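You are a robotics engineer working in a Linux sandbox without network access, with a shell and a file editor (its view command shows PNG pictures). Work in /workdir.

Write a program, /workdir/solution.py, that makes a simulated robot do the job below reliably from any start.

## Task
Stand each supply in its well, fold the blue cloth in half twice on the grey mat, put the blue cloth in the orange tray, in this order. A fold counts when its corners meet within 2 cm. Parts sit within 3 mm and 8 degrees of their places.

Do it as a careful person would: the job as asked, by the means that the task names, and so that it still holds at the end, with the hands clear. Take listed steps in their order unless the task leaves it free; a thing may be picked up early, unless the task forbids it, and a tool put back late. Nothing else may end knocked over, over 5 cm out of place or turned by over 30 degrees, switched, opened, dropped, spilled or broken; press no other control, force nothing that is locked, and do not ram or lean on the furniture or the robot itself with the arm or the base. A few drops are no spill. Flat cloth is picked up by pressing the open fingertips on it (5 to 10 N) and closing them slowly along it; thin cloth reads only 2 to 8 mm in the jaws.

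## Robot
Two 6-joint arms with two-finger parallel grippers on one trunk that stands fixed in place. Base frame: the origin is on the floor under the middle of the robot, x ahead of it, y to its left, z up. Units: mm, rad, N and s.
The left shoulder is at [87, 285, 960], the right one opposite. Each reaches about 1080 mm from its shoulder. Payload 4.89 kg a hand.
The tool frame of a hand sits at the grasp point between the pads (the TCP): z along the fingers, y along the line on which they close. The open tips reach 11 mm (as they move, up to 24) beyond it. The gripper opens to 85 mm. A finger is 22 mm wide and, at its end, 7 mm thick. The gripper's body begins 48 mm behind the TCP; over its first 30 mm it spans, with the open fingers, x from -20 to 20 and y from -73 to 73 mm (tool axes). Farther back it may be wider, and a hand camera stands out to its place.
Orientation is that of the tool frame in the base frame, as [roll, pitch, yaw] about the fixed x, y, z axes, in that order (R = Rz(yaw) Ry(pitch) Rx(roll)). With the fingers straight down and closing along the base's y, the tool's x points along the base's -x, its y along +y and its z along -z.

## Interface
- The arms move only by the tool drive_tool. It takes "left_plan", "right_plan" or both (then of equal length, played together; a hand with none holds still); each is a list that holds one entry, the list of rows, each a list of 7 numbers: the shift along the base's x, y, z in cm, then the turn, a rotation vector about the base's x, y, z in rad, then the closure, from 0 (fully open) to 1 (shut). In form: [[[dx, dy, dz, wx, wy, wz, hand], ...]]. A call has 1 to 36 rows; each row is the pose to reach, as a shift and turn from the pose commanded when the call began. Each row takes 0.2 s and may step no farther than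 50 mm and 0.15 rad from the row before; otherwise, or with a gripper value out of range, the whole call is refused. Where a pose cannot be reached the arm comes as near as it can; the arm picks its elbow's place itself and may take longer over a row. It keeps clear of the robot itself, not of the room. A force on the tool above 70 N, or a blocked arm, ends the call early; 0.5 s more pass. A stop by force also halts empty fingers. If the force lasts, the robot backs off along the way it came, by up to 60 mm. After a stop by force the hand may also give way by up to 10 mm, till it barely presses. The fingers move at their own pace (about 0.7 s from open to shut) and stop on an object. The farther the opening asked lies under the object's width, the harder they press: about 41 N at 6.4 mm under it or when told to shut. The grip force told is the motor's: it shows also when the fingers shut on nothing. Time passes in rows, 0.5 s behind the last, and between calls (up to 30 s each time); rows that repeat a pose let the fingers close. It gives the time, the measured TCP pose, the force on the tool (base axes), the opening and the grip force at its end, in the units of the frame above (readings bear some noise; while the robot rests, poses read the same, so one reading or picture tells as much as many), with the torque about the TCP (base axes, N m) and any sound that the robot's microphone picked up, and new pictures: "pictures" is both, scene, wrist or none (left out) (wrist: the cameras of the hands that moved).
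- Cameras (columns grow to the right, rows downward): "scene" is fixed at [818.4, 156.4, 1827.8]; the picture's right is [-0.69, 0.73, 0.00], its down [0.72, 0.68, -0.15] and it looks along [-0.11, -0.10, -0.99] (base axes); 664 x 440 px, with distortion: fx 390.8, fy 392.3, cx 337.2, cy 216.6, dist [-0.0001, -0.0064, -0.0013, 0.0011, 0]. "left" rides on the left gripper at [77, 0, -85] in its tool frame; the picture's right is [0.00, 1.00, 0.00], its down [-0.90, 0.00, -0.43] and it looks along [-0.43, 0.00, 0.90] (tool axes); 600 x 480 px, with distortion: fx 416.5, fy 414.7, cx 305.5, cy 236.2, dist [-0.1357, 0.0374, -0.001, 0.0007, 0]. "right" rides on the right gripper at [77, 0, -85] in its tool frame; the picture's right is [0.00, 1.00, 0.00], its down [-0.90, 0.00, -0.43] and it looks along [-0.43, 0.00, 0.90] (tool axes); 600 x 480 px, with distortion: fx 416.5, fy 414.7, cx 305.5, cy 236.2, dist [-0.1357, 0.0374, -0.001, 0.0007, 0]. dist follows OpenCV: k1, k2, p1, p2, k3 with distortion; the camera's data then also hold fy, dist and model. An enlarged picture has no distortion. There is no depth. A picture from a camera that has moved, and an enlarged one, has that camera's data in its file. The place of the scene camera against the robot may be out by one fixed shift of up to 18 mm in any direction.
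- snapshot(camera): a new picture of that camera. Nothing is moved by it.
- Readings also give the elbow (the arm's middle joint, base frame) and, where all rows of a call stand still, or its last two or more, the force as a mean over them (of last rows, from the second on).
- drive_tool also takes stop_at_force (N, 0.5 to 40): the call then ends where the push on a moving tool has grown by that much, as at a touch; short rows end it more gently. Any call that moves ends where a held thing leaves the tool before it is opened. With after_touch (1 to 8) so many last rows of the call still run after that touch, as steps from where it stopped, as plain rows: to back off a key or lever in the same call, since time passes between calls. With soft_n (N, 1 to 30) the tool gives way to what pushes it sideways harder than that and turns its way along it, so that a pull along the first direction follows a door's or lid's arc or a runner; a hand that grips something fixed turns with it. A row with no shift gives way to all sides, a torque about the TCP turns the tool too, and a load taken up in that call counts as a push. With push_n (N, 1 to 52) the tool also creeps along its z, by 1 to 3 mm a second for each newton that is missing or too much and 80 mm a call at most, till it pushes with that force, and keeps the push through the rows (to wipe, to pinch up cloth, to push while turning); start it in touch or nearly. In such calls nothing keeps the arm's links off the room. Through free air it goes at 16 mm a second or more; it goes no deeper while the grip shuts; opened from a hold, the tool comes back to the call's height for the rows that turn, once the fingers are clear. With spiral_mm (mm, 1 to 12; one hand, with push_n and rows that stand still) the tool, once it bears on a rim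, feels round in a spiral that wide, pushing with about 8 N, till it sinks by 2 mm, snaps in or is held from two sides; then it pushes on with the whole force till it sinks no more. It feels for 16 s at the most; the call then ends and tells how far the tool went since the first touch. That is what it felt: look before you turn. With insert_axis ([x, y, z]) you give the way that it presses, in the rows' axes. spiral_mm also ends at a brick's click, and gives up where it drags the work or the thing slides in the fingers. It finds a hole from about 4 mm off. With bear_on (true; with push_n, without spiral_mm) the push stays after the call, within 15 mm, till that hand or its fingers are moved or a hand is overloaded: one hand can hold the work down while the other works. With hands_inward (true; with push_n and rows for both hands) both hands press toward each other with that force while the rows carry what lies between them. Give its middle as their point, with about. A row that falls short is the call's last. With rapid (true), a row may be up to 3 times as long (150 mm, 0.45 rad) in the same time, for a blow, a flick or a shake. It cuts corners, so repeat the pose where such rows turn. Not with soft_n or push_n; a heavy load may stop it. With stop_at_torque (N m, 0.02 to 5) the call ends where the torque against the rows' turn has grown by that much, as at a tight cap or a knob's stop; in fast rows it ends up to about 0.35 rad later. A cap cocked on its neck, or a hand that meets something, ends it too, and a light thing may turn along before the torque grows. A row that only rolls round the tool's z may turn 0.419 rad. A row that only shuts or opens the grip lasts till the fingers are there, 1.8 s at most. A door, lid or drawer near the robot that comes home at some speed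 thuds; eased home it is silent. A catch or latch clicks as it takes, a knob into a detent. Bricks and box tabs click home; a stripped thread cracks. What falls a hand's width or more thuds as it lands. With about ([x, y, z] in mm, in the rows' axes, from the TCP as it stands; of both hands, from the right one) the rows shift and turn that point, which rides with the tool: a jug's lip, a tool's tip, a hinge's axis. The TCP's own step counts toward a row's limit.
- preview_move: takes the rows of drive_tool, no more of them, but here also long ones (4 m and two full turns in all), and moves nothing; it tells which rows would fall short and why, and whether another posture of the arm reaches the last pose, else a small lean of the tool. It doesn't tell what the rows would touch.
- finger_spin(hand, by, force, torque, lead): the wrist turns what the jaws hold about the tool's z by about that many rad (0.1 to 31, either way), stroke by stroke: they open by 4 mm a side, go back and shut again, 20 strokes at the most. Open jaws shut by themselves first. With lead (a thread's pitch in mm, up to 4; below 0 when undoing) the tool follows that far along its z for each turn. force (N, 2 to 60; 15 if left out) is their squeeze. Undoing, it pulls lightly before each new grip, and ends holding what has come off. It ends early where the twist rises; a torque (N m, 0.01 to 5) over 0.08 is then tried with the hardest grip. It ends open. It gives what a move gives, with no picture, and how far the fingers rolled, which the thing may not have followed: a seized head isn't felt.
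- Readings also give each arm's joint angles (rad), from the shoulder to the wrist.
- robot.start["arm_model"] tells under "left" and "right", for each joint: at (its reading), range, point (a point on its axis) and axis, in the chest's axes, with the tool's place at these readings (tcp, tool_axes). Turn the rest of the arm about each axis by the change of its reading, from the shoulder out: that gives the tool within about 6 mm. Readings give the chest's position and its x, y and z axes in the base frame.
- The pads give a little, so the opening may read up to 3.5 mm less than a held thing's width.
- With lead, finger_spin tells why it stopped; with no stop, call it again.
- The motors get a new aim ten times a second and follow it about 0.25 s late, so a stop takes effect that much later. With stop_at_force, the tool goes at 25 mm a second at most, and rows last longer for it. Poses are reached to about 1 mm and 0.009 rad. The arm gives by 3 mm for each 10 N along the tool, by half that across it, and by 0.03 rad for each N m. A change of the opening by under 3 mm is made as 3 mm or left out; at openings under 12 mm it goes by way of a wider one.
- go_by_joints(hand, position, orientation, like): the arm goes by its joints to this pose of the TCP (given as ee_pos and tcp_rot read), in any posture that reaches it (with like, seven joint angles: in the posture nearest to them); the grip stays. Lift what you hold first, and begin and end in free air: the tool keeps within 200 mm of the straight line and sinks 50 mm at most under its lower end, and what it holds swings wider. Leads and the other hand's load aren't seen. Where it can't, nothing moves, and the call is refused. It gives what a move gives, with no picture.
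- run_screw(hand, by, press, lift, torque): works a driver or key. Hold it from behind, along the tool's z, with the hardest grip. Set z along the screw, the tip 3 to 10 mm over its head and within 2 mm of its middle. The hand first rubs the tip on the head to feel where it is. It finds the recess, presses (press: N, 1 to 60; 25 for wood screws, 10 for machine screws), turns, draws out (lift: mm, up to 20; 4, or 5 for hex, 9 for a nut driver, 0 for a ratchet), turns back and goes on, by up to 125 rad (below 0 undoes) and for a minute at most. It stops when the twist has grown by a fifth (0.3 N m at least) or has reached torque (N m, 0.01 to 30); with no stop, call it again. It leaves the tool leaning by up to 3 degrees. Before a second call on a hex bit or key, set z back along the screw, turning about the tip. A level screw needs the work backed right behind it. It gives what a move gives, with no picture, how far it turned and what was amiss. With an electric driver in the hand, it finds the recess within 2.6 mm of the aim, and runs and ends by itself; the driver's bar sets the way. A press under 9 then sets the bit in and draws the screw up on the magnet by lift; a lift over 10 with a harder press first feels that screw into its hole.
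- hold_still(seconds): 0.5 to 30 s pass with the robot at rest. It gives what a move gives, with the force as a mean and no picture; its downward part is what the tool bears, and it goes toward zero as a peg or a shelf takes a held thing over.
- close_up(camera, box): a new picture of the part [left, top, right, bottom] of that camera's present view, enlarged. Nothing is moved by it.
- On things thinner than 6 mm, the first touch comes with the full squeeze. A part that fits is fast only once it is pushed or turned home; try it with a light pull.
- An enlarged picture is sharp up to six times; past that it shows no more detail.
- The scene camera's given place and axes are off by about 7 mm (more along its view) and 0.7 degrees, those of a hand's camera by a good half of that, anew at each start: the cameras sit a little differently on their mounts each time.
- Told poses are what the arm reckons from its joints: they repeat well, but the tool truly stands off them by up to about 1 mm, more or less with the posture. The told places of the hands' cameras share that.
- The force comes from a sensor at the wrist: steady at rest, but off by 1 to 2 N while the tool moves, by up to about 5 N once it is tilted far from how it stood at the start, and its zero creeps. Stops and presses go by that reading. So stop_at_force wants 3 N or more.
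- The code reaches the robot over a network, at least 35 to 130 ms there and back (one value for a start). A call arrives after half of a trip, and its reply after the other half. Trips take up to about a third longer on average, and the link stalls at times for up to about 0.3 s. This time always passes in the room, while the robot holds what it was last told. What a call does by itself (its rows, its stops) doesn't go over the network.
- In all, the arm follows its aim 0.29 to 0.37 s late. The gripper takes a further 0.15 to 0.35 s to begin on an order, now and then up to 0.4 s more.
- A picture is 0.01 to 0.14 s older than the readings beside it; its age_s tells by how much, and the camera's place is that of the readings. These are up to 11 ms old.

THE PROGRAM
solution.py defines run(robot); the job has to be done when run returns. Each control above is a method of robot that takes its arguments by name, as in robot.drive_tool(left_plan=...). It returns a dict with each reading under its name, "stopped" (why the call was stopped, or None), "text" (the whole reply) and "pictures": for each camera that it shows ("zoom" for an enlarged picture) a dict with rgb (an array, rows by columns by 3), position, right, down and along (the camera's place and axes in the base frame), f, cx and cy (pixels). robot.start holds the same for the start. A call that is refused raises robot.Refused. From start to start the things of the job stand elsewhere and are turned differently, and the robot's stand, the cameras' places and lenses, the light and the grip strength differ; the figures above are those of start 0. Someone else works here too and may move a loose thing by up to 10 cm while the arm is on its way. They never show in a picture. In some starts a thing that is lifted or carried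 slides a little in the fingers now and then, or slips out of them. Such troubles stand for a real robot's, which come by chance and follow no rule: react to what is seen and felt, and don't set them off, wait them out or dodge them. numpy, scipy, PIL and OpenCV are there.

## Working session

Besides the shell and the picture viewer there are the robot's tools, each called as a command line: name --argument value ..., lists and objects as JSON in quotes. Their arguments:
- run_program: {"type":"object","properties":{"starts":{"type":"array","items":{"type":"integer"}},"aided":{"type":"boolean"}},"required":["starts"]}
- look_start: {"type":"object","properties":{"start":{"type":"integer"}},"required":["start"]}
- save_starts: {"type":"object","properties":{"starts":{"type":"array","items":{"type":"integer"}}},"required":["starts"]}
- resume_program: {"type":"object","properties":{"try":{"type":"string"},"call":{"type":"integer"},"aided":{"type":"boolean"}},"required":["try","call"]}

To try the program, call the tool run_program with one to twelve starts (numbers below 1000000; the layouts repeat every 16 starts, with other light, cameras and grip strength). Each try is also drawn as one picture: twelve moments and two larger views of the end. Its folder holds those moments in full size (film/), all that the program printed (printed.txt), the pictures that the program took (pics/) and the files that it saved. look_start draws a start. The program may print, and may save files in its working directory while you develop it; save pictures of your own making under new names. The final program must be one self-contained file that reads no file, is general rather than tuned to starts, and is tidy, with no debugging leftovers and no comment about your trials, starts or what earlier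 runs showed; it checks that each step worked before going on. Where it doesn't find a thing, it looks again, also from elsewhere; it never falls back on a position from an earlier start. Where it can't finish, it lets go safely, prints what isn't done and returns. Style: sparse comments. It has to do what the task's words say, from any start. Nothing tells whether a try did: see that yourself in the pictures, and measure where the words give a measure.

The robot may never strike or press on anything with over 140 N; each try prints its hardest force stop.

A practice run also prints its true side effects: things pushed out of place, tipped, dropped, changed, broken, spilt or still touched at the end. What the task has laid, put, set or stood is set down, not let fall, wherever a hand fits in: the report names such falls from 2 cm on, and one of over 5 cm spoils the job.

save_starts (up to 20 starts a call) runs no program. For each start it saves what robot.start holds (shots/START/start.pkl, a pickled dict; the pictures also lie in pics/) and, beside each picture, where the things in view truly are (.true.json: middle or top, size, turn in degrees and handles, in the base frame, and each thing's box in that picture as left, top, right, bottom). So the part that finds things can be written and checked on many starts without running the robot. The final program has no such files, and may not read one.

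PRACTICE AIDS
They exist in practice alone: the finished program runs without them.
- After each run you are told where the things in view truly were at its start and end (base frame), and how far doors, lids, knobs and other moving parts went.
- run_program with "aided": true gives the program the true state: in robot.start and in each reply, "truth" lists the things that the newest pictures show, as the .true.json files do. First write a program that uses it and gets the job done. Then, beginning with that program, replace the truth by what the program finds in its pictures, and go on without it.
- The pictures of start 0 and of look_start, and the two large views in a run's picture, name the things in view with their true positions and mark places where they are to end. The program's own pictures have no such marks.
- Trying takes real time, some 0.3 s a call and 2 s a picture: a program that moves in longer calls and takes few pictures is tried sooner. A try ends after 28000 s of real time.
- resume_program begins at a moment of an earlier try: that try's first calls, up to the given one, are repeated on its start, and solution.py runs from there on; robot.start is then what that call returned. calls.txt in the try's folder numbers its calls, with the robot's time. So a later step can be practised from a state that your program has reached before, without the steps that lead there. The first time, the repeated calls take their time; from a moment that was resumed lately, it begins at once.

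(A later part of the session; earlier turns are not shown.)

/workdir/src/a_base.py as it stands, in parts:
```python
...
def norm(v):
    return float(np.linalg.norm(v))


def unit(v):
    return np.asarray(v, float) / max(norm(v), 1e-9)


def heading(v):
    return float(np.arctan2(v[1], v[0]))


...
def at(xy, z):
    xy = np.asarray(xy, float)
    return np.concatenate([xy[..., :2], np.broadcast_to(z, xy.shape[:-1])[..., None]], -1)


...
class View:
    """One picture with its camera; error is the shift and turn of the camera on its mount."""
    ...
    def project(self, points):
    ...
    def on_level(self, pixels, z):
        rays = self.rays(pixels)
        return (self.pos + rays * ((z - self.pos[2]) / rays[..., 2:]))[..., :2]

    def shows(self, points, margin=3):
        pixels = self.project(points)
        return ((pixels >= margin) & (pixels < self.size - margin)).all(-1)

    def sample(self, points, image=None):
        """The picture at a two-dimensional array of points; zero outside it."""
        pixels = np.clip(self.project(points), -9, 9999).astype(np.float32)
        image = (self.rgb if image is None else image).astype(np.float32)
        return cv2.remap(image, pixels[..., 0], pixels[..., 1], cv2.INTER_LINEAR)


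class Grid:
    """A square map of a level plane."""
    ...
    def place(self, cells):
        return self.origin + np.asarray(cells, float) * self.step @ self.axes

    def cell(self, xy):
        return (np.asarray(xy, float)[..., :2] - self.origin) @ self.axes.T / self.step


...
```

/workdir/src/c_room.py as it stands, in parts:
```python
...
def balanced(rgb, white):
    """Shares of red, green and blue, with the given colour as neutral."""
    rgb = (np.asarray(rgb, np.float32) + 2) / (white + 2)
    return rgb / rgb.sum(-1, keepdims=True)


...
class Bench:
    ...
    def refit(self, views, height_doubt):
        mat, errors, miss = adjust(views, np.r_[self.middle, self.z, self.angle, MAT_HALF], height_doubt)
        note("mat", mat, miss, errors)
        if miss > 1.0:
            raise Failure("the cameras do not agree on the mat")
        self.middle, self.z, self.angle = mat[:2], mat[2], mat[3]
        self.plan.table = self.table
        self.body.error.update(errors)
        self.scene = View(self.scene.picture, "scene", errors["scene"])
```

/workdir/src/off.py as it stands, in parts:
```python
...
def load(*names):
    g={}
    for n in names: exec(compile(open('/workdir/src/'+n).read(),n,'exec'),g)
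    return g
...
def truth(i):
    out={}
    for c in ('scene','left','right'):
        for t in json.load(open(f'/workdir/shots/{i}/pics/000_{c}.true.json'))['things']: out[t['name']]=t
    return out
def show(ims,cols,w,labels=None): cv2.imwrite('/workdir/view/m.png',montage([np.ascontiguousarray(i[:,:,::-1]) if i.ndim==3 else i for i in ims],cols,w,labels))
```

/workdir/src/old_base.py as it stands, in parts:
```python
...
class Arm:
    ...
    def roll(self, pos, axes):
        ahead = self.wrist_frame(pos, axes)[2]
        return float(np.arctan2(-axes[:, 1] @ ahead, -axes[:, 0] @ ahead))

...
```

```bash
cd /workdir && cat src/dbg.py src/off.py src/logwrap.py src/exp.py mont.py
```

```text
import time, pickle, os
T0 = time.time()
np.set_printoptions(precision=3, suppress=True, linewidth=200)
def note(*a):
    print(f"[{time.time()-T0:.0f}]", *[np.round(x,2) if isinstance(x,float) else x for x in a], flush=True)
def tthing(state, name):
    for t in state.get('truth') or []:
        if t['name'] == name: return t
def tcloth(state): return tthing(state,'blue cloth')
def rep(b, tag, hands=HANDS):
    s = b.state
    t = tcloth(s)
    extra = [l for l in s['text'].split('\n') if not any(l.startswith(k) for k in ('clock','left_','right_','chest','left joints','right joints'))]
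    f=lambda v,n=0: ' '.join(f'{x:.{n}f}' for x in v)
    print(f"[{time.time()-T0:.0f}|{s.get('clock')}] {tag}:", *[f"{h[0].upper()}({f(b.pose(h)[:3],1)};{f(b.pose(h)[3:],2)}) F({f(s[h+'_ft_force'],1)}) w{s[h+'_gripper_width']}" for h in hands], *[e[:28] if 'as much' in e else e[:200] for e in extra], ('|'.join(f(c) for c in t['own_corners']), t['lies_open'], t['top_z']) if t and 'own_corners' in t else t or '', flush=True)
def fix_start(robot):
    if 'arm_model' not in robot.start:
        robot.start['arm_model'] = pickle.load(open('/workdir/shots/0/start.pkl','rb'))['arm_model']
def layout():
    return int(os.getcwd().split('start')[-1].split('_')[0]) % 16
NKEEP=[0]
def keep(tag, obj):
    NKEEP[0]+=1
    pickle.dump(obj, open(f'k{NKEEP[0]:03d}_{tag}.pkl','wb'))
def vdump(b, views): return [(v.picture, v.camera, b.error[v.camera]) for v in views]
import sys, json, pickle, glob, os
sys.path.insert(0,'/workdir')
from mont import montage
import numpy as np, cv2
def load(*names):
    g={}
    for n in names: exec(compile(open('/workdir/src/'+n).read(),n,'exec'),g)
    return g
def pic(path):
    path=path.replace('.png','')
    d=json.load(open(path+'.json')); d['rgb']=cv2.imread(path+'.png')[:,:,::-1].copy(); return d
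def shot(i): return pickle.load(open(f'/workdir/shots/{i}/start.pkl','rb'))
def truth(i):
    out={}
    for c in ('scene','left','right'):
        for t in json.load(open(f'/workdir/shots/{i}/pics/000_{c}.true.json'))['things']: out[t['name']]=t
    return out
def show(ims,cols,w,labels=None): cv2.imwrite('/workdir/view/m.png',montage([np.ascontiguousarray(i[:,:,::-1]) if i.ndim==3 else i for i in ims],cols,w,labels))

_run = run
def run(robot):
    import sys, traceback
    keep = sys.stdout
    sys.stdout = open('log.txt', 'w', buffering=1)
    fix_start(robot)
    try:
        _run(robot)
    except Exception:
        traceback.print_exc(file=sys.stdout); traceback.print_exc(file=keep)
    finally:
        sys.stdout = keep

def run(robot):
    b = Body(robot)
    be = Bench(b)
    be.calibrate()
    keep('calib', vdump(b, be.views))
    f = along(be.angle); l = across(f)
    keep('cloth', vdump(b, [b.enlarge(v, be.square(be.middle,165,be.z)) for v in (b.look('left'), b.look('right'))]))
    P = be.middle - f*155 - l*160
    cost, fr = be.plan.frames([{'right': Wish(at(P, be.z+z), be.angle, True)} for z in (80,14,-14)])
    be.plan.travel(fr[0], 0); b.follow(fr[1]); b.follow(fr[2], speed=12, stop_at_force=4); rep(b,'touch',['right'])
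    b.grip(['right'],0,0,0,push_n=4); rep(b,'push',['right'])
    b.follow(fr[0])
    h = 'right' if layout()==4 else 'left'
    be.plan.travel({k: be.plan.drawn_back(k) for k in HANDS}, 85)
    C = be.middle + l*380 - f*70
    views=[b.enlarge(be.scene, be.square(C,[160,240],be.z+30))]
    for tgt,sl,d in ((C,.35,450),(be.middle+l*330+f*30,.3,300)):
        for s in (sl,sl+.15,sl+.3):
            pose = be.plan.camera_pose(h, at(tgt,be.z), be.angle, s, d, .12)
            if be.plan.clear(h,pose) is not None and be.plan.travel({h:pose}):
                b.grip([h],85); views.append(b.look(h)); break
    keep('sup', vdump(b, views)); rep(b,'end')
import sys, cv2, numpy as np, os
def montage(ims, cols, w, labels=None):
    out=[]
    h=max(int(round(im.shape[0]*w/im.shape[1])) for im in ims)
    for i,im in enumerate(ims):
        if im.ndim==2: im=cv2.cvtColor(im,cv2.COLOR_GRAY2BGR)
        hh=int(round(im.shape[0]*w/im.shape[1]))
        t=np.zeros((h,w,3),np.uint8); t[:hh]=cv2.resize(im,(w,hh),interpolation=cv2.INTER_AREA if w<im.shape[1] else cv2.INTER_CUBIC)
        if labels: cv2.putText(t,labels[i],(3,14),0,.5,(0,255,255),1)
        out.append(t)
    while len(out)%cols: out.append(np.zeros_like(out[0]))
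    return np.vstack([np.hstack(out[i:i+cols]) for i in range(0,len(out),cols)])
if __name__=='__main__':
    cols=int(sys.argv[1]); w=int(sys.argv[2]); fs=sys.argv[3:]
    cv2.imwrite('/workdir/view/m.png',montage([cv2.imread(f) for f in fs],cols,w,[(f.split('/')[-3][-7:]+' ' if f.count('/')>2 else '')+os.path.basename(f)[:-4] for f in fs]))
```

```bash
cd /workdir && cat > /tmp/v.py <<'E'
import sys; sys.path.insert(0,'/workdir/src')
from off import *
ims=[];lab=[]
for s in (0,1,4,5,7,11,14,15):
    d=pickle.load(open(f'/workdir/runs/010_start{s}/k002_cloth.pkl','rb'))
    c=pickle.load(open(f'/workdir/runs/010_start{s}/k001_calib.pkl','rb'))
    for p,cam,e in [c[2]]+d:
        ims.append(p['rgb']);lab.append(f'{s} {cam}')
show(ims,6,330,lab)
E
python3 /tmp/v.py
```

```text
(no output)
```

View /workdir/view/m.png

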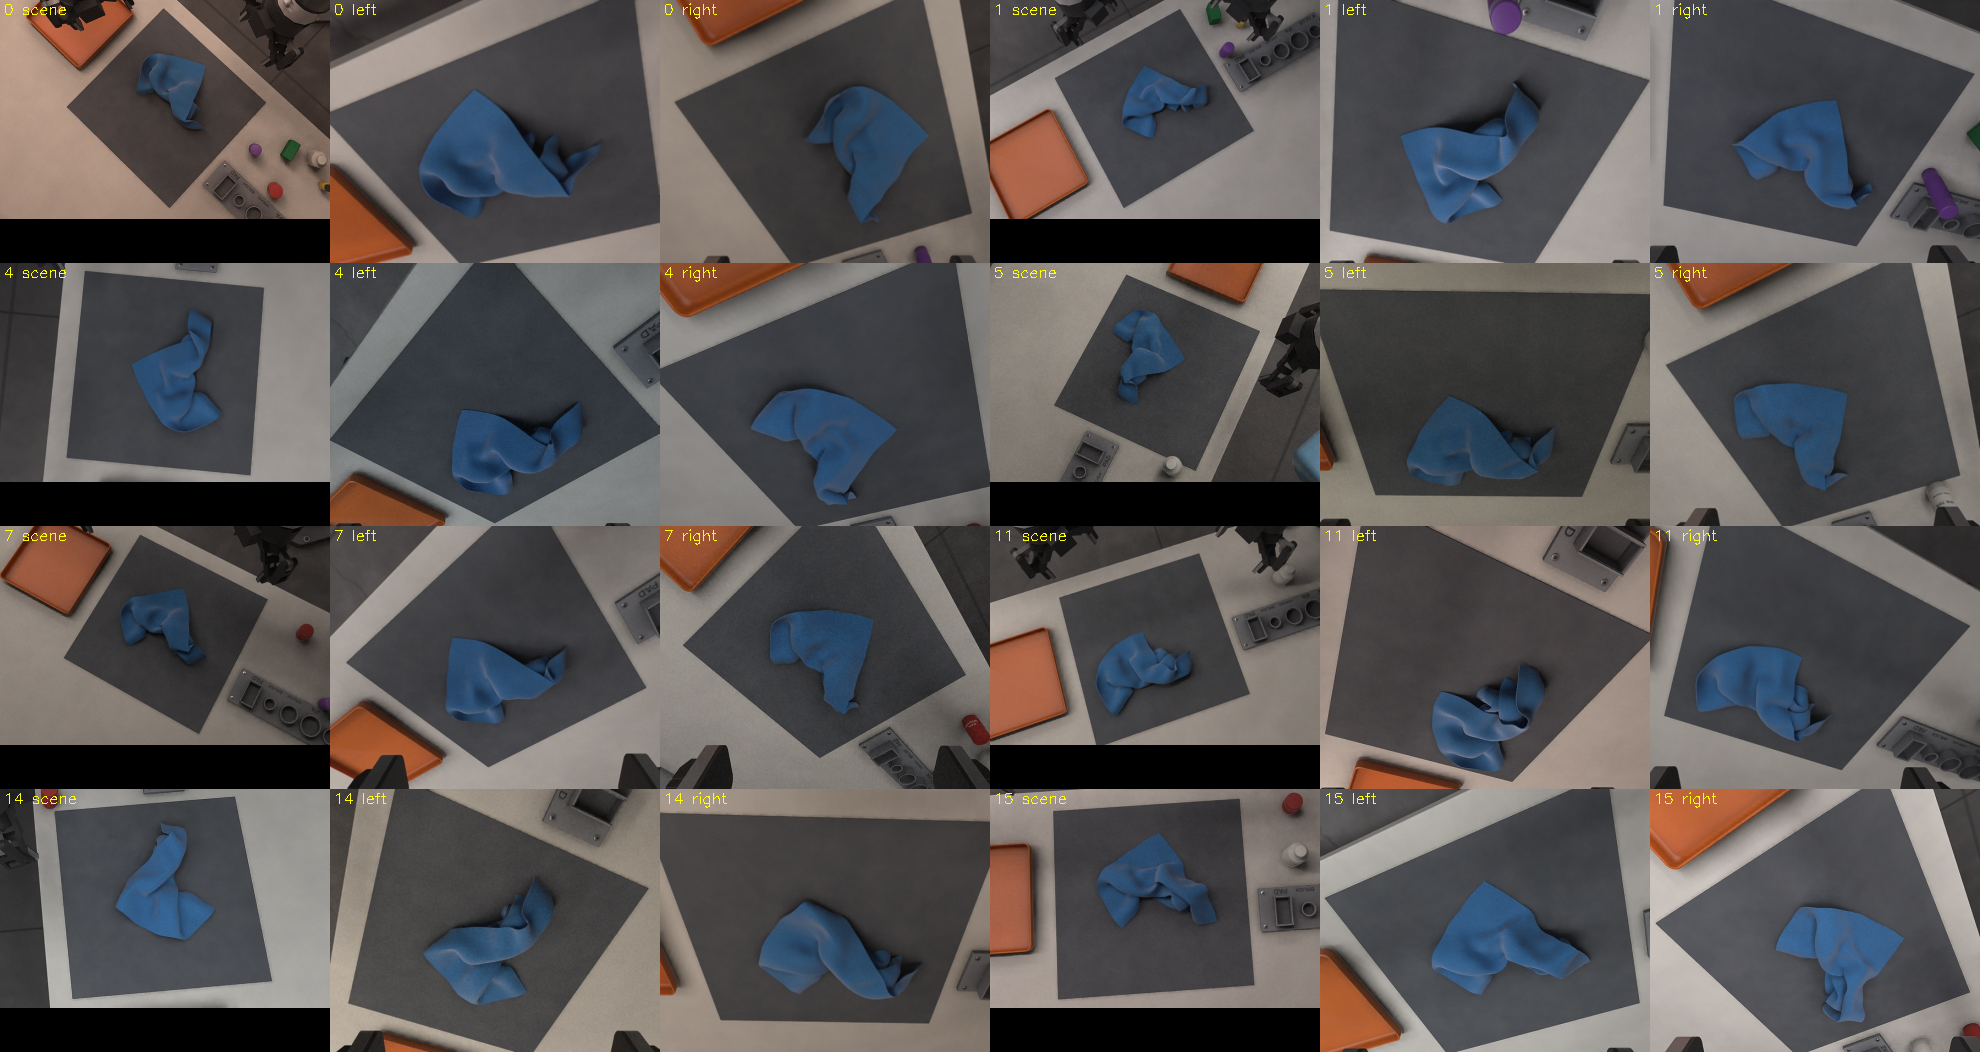

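View /workdir/start0/pics/000_scene.png

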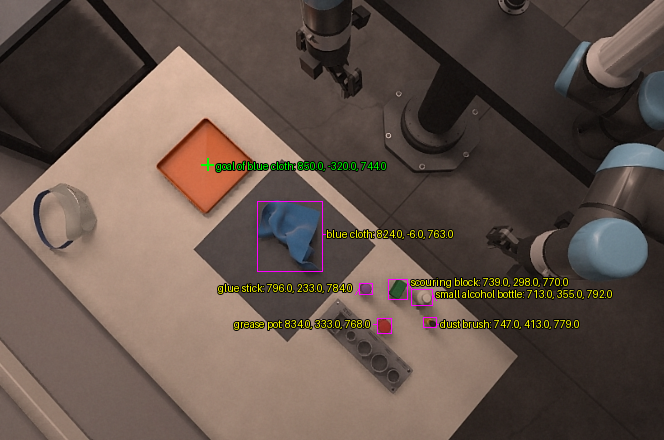

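```bash
cd /workdir && cat > /tmp/v.py <<'E'
import sys; sys.path.insert(0,'/workdir/src')
from off import *
ims=[];lab=[]
for s in (0,1,4,5,7,11,14,15):
    d=pickle.load(open(f'/workdir/runs/010_start{s}/k003_sup.pkl','rb'))
    for p,cam,e in d:
        ims.append(p['rgb']);lab.append(f'{s} {cam}')
show(ims,6,330,lab)
E
python3 /tmp/v.py; cat shots/0/pics/000_scene.true.json | head -c 3000
```

```text
{"time_s": 0.0, "things": [{"name": "glue stick", "centre": [796.0, 233.0, 784.0], "size": [26.0, 26.0, 88.0], "yaw": -140.0, "tilt": 0, "foot_top_z": [740.0, 828.0], "box": [359, 283, 372, 294]}, {"name": "small alcohol bottle", "centre": [713.0, 355.0, 792.0], "size": [38.0, 38.0, 104.0], "yaw": -173.0, "tilt": 0, "foot_top_z": [740.0, 844.0], "box": [411, 289, 432, 305]}, {"name": "grease pot", "centre": [834.0, 333.0, 768.0], "size": [32.0, 32.0, 56.0], "yaw": -11.0, "tilt": 0, "foot_top_z": [740.0, 796.0], "box": [377, 318, 391, 333]}, {"name": "dust brush", "centre": [747.0, 413.0, 779.0], "size": [19.0, 19.0, 78.0], "yaw": -75.0, "tilt": 0, "foot_top_z": [740.0, 818.0], "box": [423, 317, 436, 327]}, {"name": "scouring block", "centre": [739.0, 298.0, 770.0], "size": [24.0, 46.0, 60.0], "yaw": -80.0, "tilt": 0, "foot_top_z": [740.0, 800.0], "box": [388, 279, 407, 299]}, {"name": "blue cloth", "centre": [824.0, -6.0, 763.0], "corners": [[802.0, -111.0, 766.0], [895.0, -69.0, 765.0], [841.0, 119.0, 757.0], [726.0, 4.0, 743.0]], "top_z": 808.0, "own_corners": [[841.0, 119.0, 757.0], [834.0, 20.0, 743.0], [895.0, -69.0, 765.0], [726.0, 4.0, 743.0]], "lies_open": 0.31, "box": [257, 201, 322, 271]}, {"name": "grey mat", "top": [865.0, 0.0, 742.0], "size": [360.0, 350.0], "yaw": -90.0}, {"name": "care tray", "top": [850.0, -320.0, 744.0], "size": [194.0, 194.0], "yaw": -90.0}]}
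```

View /workdir/view/m.png

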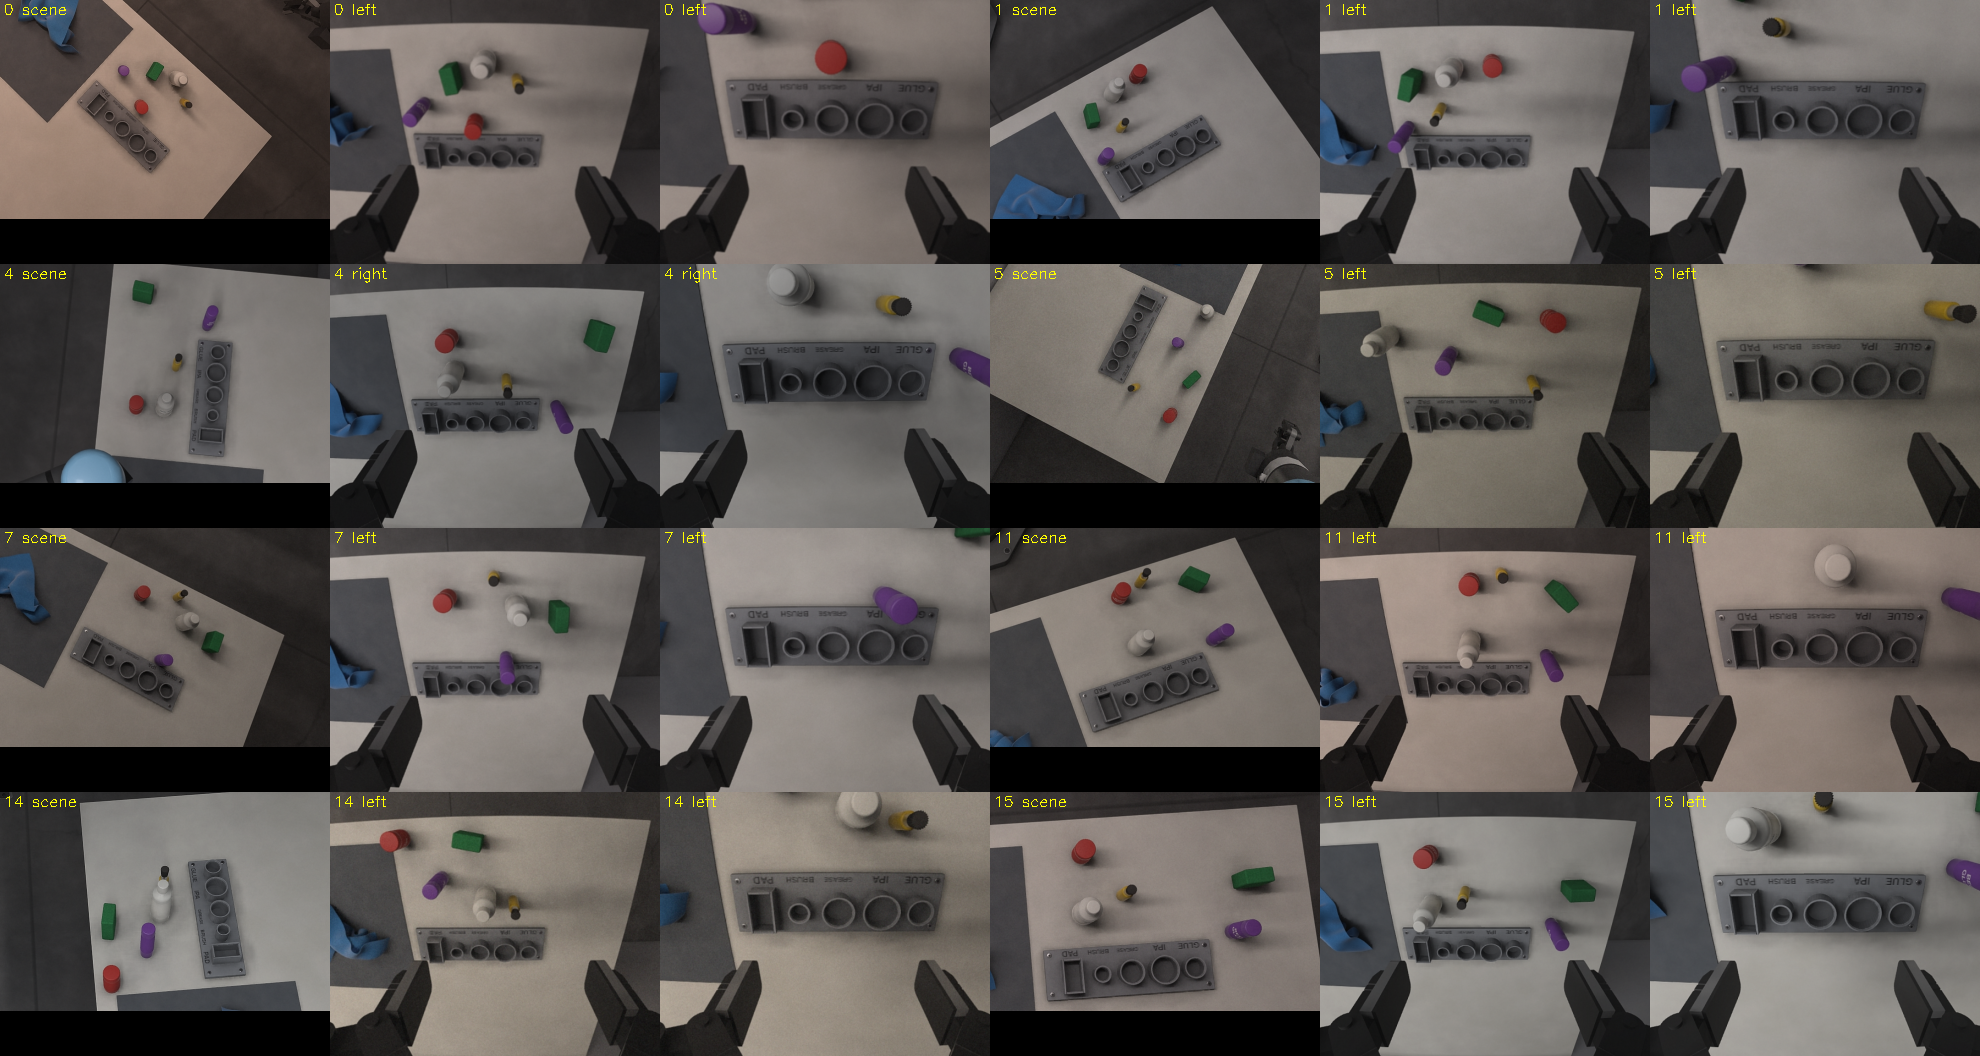

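```bash
cd /workdir && cat > src/d_see.py <<'E'


# ---------------------------------------------------------------- seeing the cloth

SIDE = 250.0
Corner = namedtuple("Corner", "point inward quality")
Shape = namedtuple("Shape", "centre angle sides fill outline")


def blueness(view, white):
    shares = balanced(cv2.GaussianBlur(view.rgb.astype(np.float32), (0, 0), 0.8) + 4, white)
    return shares[..., 2] - shares[..., 0]


def cloth_outline(view, white, near, z):
    """The cloth's silhouette in pixels, or None."""
    mask = cv2.resize(blueness(view, white), None, fx=3, fy=3, interpolation=cv2.INTER_CUBIC) > 0.11
    mask = cv2.morphologyEx(mask.astype(np.uint8), cv2.MORPH_CLOSE, np.ones((5, 5), np.uint8))
    for contour in sorted(cv2.findContours(mask, cv2.RETR_EXTERNAL, cv2.CHAIN_APPROX_NONE)[0],
                          key=cv2.contourArea, reverse=True)[:4]:
        pixels = (contour[:, 0] - 1) / 3
        outline = view.on_level(pixels, z)
        if area(outline) > 2500 and norm(outline.mean(0) - near) < 300:
            return pixels
    return None


def area(outline):
    return abs(cv2.contourArea(outline.astype(np.float32)))


def evenly(outline):
    """The outline anticlockwise, with a point each millimetre."""
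    outline = ndimage.gaussian_filter1d(outline, 2.0, axis=0, mode="wrap")
    if cv2.contourArea(outline.astype(np.float32), True) < 0:
        outline = outline[::-1]
    closed = np.vstack([outline, outline[:1]])
    way = np.r_[0, np.cumsum(np.linalg.norm(np.diff(closed, axis=0), axis=1))]
    return np.stack([np.interp(np.arange(0, way[-1]), way, column) for column in closed.T], -1)


def cross(a, b):
    return a[..., 0] * b[..., 1] - a[..., 1] * b[..., 0]


def tips(outline):
    """Pointed places of an even outline: apex, the two edges' directions and bluntness."""
    ahead, behind = np.roll(outline, -7, 0) - outline, outline - np.roll(outline, 7, 0)
    bend = np.arctan2(cross(behind, ahead), (ahead * behind).sum(1))
    found = []
    for i in np.flatnonzero((bend > 0.55) & (bend == ndimage.maximum_filter1d(bend, 13, mode="wrap"))):
        lines = []
        for sign in (1, -1):
            points = outline[(i + sign * np.arange(3, 19)) % len(outline)]
            _, spread, axes = np.linalg.svd(points - points.mean(0))
            lines.append((points.mean(0), axes[0] * np.sign(axes[0] @ (points[-1] - points[0])), spread[1] / 4))
        (p, u, crooked_u), (q, v, crooked_v) = lines
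        if cross(u, v) > 0.25:
            apex = p + u * cross(q - p, v) / cross(u, v)
            blunt = np.linalg.norm(outline - apex, axis=1).min() * norm(u - v)
            found.append((apex, u, v, blunt + 3 * (crooked_u + crooked_v)))
    return found
E
cat > /tmp/v.py <<'E'
import sys; sys.path.insert(0,'/workdir/src')
from off import *
g=load('a_base.py','b_plan.py','c_room.py','d_see.py'); globals().update(g)
ims=[];lab=[]
for s in (0,1,4,5,7,11,14,15):
    d=pickle.load(open(f'/workdir/runs/010_start{s}/k002_cloth.pkl','rb'))
    c=pickle.load(open(f'/workdir/runs/010_start{s}/k001_calib.pkl','rb'))
    T=truth(s); mid=np.array(T['grey mat']['top'][:2]); oc=np.array(T['blue cloth']['own_corners'])
    for p,cam,e in [c[2]]+d:
        v=View(p,cam,e)
        G=Grid(mid,120,4.0); pts=at(G.points,742)
        rgb=v.sample(pts)[v.shows(pts)]; sh=balanced(rgb,np.ones(3)*100); bl=sh[:,2]-sh[:,0]
        white=np.median(rgb[bl<np.percentile(bl,15)+.03],0)
        px=cloth_outline(v,white,mid,744)
        o=evenly(v.on_level(px,744))
        G=Grid(oc.mean(0),150,0.75); im=v.sample(at(G.points,744)).astype(np.uint8).copy()
        im=np.clip(im*1.5,0,255).astype(np.uint8)
        cv2.polylines(im,[G.cell(o).round().astype(np.int32)],True,(255,255,0),1)
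        for k,q in enumerate(oc):
            a=G.cell(v.on_level(v.project(q),744)).astype(int); cv2.circle(im,tuple(map(int,a)),5,(0,255,0),1)
        for apex,u,w,bl in tips(o):
            cv2.polylines(im,[G.cell([apex+u*15,apex,apex+w*15]).round().astype(np.int32)],False,(255,0,0),1)
            cv2.putText(im,f'{np.degrees(np.arccos(u@w)):.0f}/{bl:.1f}',tuple(map(int,G.cell(apex)+[-20,-8])),0,.42,(255,255,255),1)
        ims.append(im);lab.append(f'{s} {cam}')
show(ims,6,333,lab)
E
python3 /tmp/v.py
```

```text
(no output)
```

View /workdir/view/m.png

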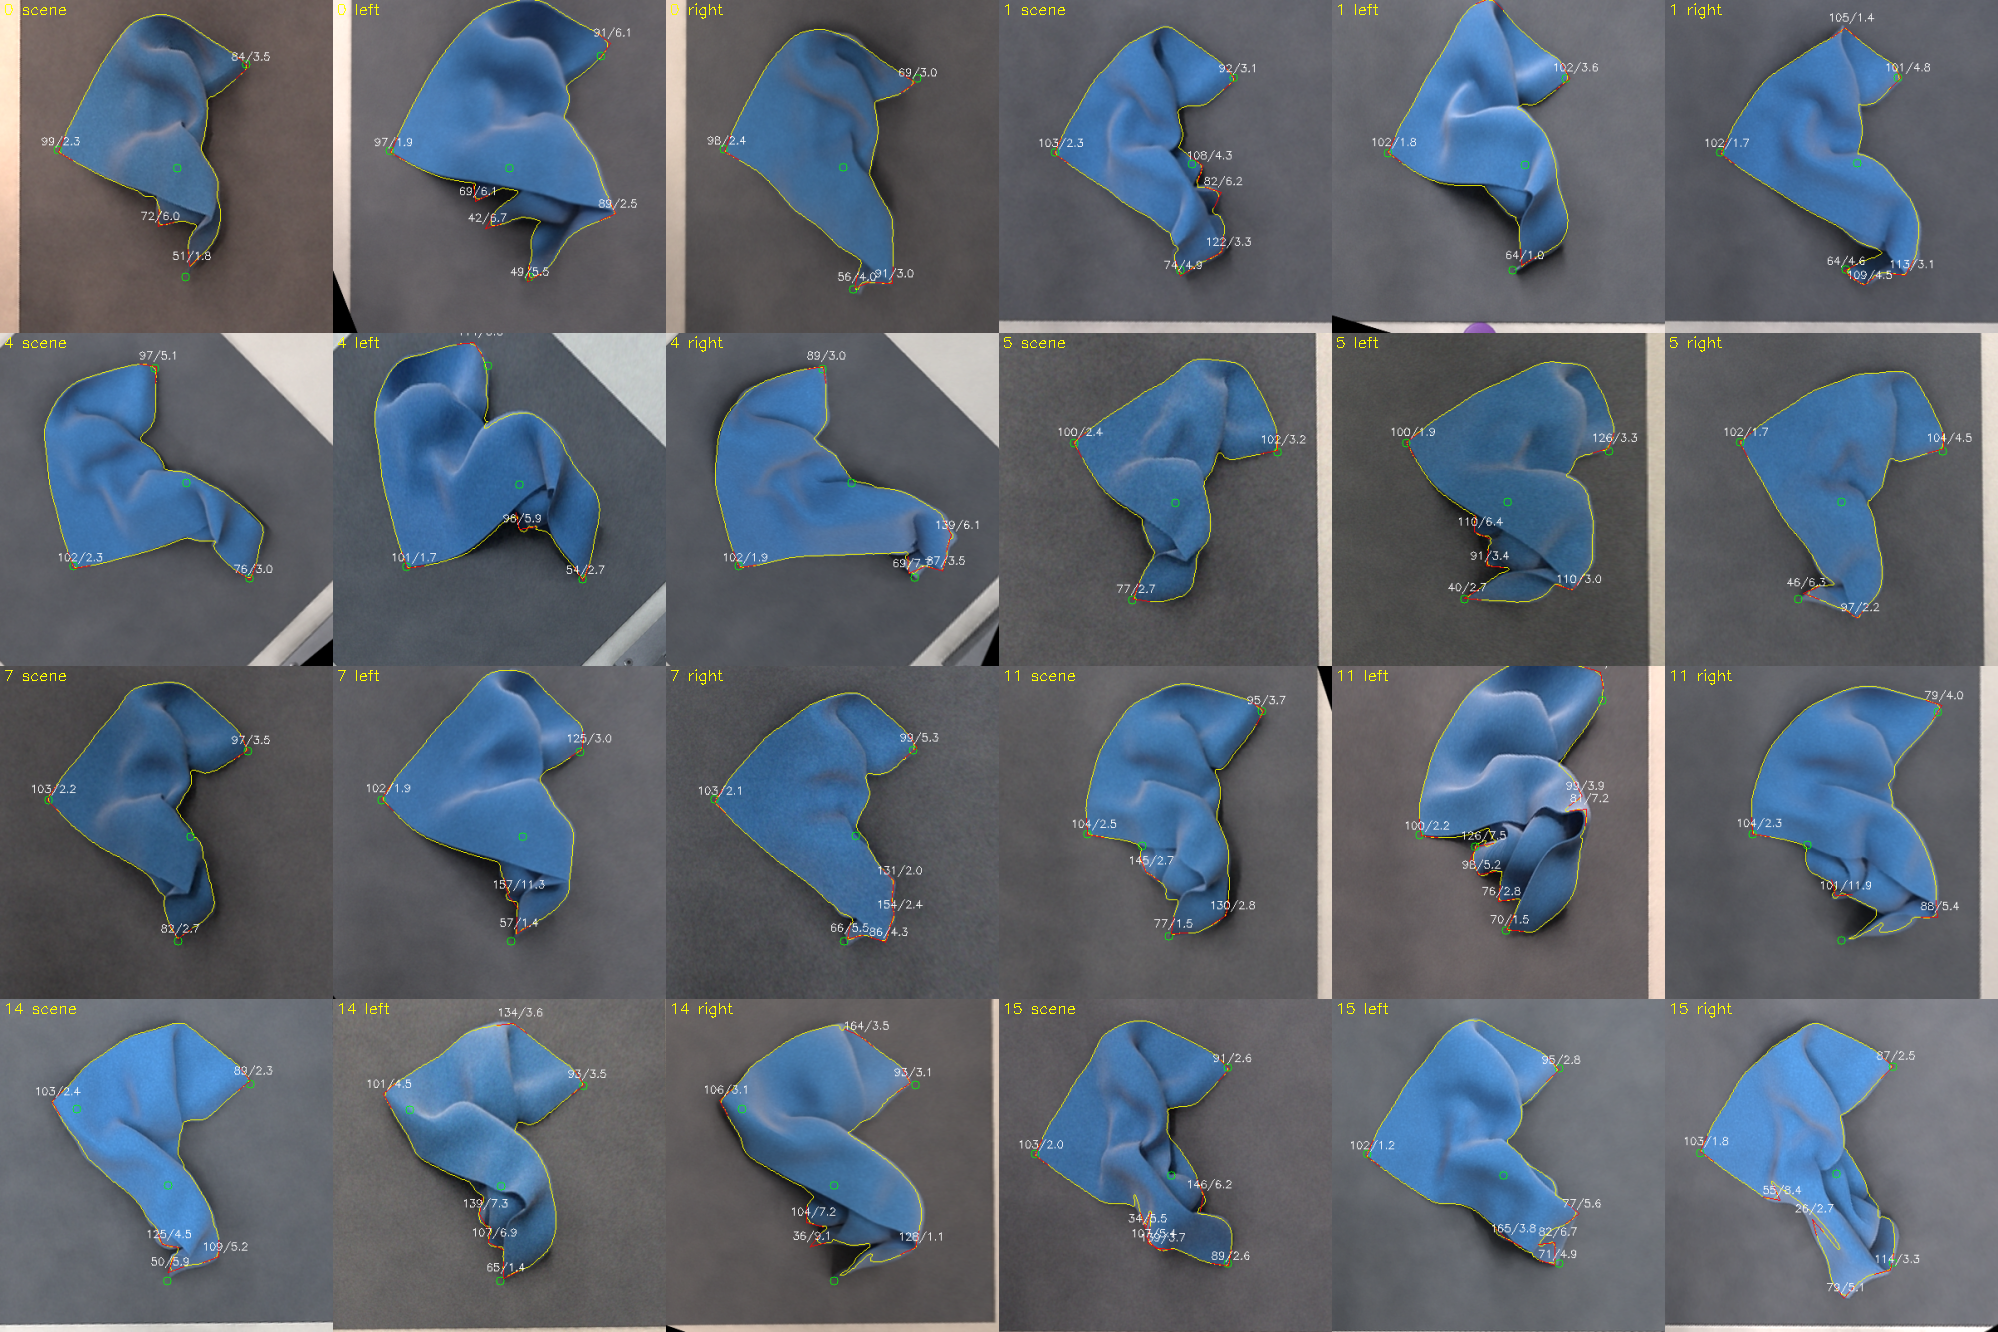

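```bash
cd /workdir && cat >> src/d_see.py <<'E'


def meeting(rays):
    """The point nearest to the rays, each an origin and a direction."""
    flats = [np.eye(3) - np.outer(unit(way), unit(way)) for _, way in rays]
    return np.linalg.solve(sum(flats), sum(flat @ origin for flat, (origin, _) in zip(flats, rays)))


class Sight:
    """The cloth as several cameras see it at one time."""

    def __init__(self, views, whites, near, z):
        self.z = z
        seen = [(view, cloth_outline(view, whites[view.camera], near, z)) for view in views]
        self.views = [view for view, pixels in seen if pixels is not None]
        self.outlines = [evenly(view.on_level(pixels, z)) for view, pixels in seen if pixels is not None]

    def shape(self):
        """The rectangle around what all cameras take for cloth."""
        grid = Grid(self.outlines[0].mean(0), 260, 1.0)
        votes = []
        for view, outline in zip(self.views, self.outlines):
            inside = cv2.fillPoly(np.zeros(grid.points.shape[:2], np.uint8), [np.int32(grid.cell(outline).round())], 1)
            votes.append(np.where(view.shows(at(grid.points, self.z)), 4 * inside.astype(int) - 3, 0))
        mask = (sum(votes) > 0).astype(np.uint8)
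        contour = max(cv2.findContours(mask, cv2.RETR_EXTERNAL, cv2.CHAIN_APPROX_NONE)[0], key=len)
        outline = evenly(grid.place(contour[:, 0]))
        centre, sides, degrees = cv2.minAreaRect(outline.astype(np.float32))
        angle = np.radians(degrees + 90 * (sides[1] > sides[0]))
        return Shape(np.array(centre), angle, np.sort(sides)[::-1], area(outline) / np.prod(sides), outline)

    def corners(self):
        """Corners of the silhouette on which at least two cameras agree, best first."""
        marks = [(view, *tip) for view, outline in zip(self.views, self.outlines) for tip in tips(outline)
                 if view.shows(at(tip[0], self.z), 12)]
        found = []
        for group in (*combinations(marks, 3), *combinations(marks, 2)):
            if len({mark[0] for mark in group}) < len(group):
                continue
            rays = [(view.pos, at(apex, self.z) - view.pos) for view, apex, *_ in group]
            point = meeting(rays)
            height = point[2] - self.z
            if not -9 < height < 45 or max(norm(np.cross(point - o, unit(way))) for o, way in rays) > 2 * len(group) - 1:
                continue
            inward = unit(sum(unit(u + v) * unit(way)[2] ** 8 for (_, _, u, v, _), (_, way) in zip(group, rays)))
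            quality = sum(np.exp(-((np.arccos(u @ v) - 1.62) / 0.5) ** 2) / (1 + (blunt / 5) ** 2)
                          for _, _, u, v, blunt in group)
            found.append(Corner(point, inward, quality / (1 + (max(height, 0) / 40) ** 2)))
        kept = []
        for corner in sorted(found, key=lambda corner: -corner.quality):
            if all(norm(corner.point - other.point) > 15 for other in kept):
                kept.append(corner)
        return kept
E
python3 - <<'E'
s=open('/workdir/src/c_room.py').read()
s=s.replace('''        self.scene = View(self.scene.picture, "scene", errors["scene"])
''','''        self.scene = View(self.scene.picture, "scene", errors["scene"])
        self.white = {view.camera: self.mat_colour(view) for view in views}

    def mat_colour(self, view):
        points = at(Grid(self.middle, 150, 6.0, self.angle).points, self.z)
        return np.median(view.sample(points)[view.shows(points)], 0)
''')
open('/workdir/src/c_room.py','w').write(s)
E
cat > /tmp/v.py <<'E'
import sys; sys.path.insert(0,'/workdir/src')
from off import *
import time
g=load('a_base.py','b_plan.py','c_room.py','d_see.py'); globals().update(g)
for s in (0,1,4,5,7,11,14,15):
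    d=pickle.load(open(f'/workdir/runs/010_start{s}/k002_cloth.pkl','rb'))
    c=pickle.load(open(f'/workdir/runs/010_start{s}/k001_calib.pkl','rb'))
    T=truth(s); mid=np.array(T['grey mat']['top'][:2]); oc=np.array(T['blue cloth']['own_corners'])
    vs=[View(*x) for x in [c[2]]+d]
    pts=at(Grid(mid,150,6.,-np.pi/4*(s==4)).points,742)
    wh={v.camera:np.median(v.sample(pts)[v.shows(pts)],0) for v in vs}
    t=time.time();S=Sight(vs,wh,mid,744); sh=S.shape()
    print(s,mid,sh.centre.round(),sh.sides.round(),round(sh.fill,2))
    for k in S.corners():
        dd=np.linalg.norm(oc-k.point,axis=1)
        print('   ',k.point.round(),round(np.degrees(heading(k.inward))),round(k.quality,2),dd.argmin(),dd.min().round(1), round(norm(k.point[:2]-[60,420])))
print(time.time()-t)
E
python3 /tmp/v.py
```

```text
0 [865.   0.] [829. -12.] [173. 153.] 0.63
    [726.   5. 743.] -19 2.43 3 1.6 785
    [892. -69. 775.] 179 0.82 2 10.0 965
    [846. 122. 748.] -50 0.41 0 11.1 841
    [844. 108. 763.] -65 0.4 0 12.4 843
1 [ 815. -100.] [835. -91.] [175. 153.] 0.56
    [724. -72. 745.] -15 2.41 3 1.9 826
    [ 887. -140.  743.] -175 1.73 2 1.9 999
    [839.  36. 764.] -69 0.86 0 21.0 868
    [837.  38. 740.] -64 0.43 0 5.1 866
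4 [ 576. -576.] [ 590. -583.] [219. 159.] 0.52
    [ 533. -523.  743.] -59 2.39 3 1.3 1055
    [ 607. -704.  745.] 139 1.24 2 2.6 1250
    [ 694. -516.  739.] -108 0.82 0 5.5 1130
5 [865.   0.] [929. -11.] [179. 169.] 0.59
    [819. -43. 744.] 11 2.43 3 0.9 889
    [1003.  -36.  742.] -142 1.09 2 2.3 1047
    [873.  98. 743.] -30 0.58 0 2.0 874
7 [ 865. -100.] [ 882. -115.] [181. 163.] 0.58
    [ 763. -114.  747.] -5 2.32 3 4.0 883
    [ 945. -161.  744.] -166 1.39 2 3.0 1058
11 [ 815. -150.] [ 853. -190.] [219. 141.] 0.61
    [ 783. -162.  743.] -43 2.14 3 0.7 928
    [858. -73. 749.] -41 1.1 0 4.8 938
    [ 941. -276.  754.] 166 1.09 2 3.9 1123
    [ 835. -129.  740.] -38 0.67 1 23.6 949
    [ 857. -106.  739.] -49 0.67 0 38.5 955
    [ 930. -278.  767.] 158 0.61 2 18.5 1115
    [ 852. -113.  752.] -33 0.12 0 43.4 954
    [885. -73. 747.] -79 0.1 0 29.6 961
14 [815.   0.] [849.   3.] [201. 152.] 0.57
    [914. -43. 738.] -173 2.19 2 6.0 972
    [731. -27. 751.] 9 1.82 3 27.2 806
    [822.  84. 737.] -23 0.41 1 37.7 833
    [875. 100. 775.] -145 0.39 0 60.7 875
    [830.  98. 735.] -28 0.36 0 41.1 835
15 [815.  50.] [808.  46.] [174. 162.] 0.63
    [696.  70. 740.] -14 2.42 3 3.0 726
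    [871.  -7. 739.] 179 2.06 2 4.0 917
    [868. 172. 745.] -126 1.25 0 3.7 846
    [809. 157. 785.] -99 0.49 0 75.1 794
    [790. 115. 771.] -142 0.38 1 47.9 791
    [851. 111. 750.] -175 0.37 1 39.6 849
    [800. 140. 743.] -94 0.0 1 54.2 791
0.13088369369506836
```

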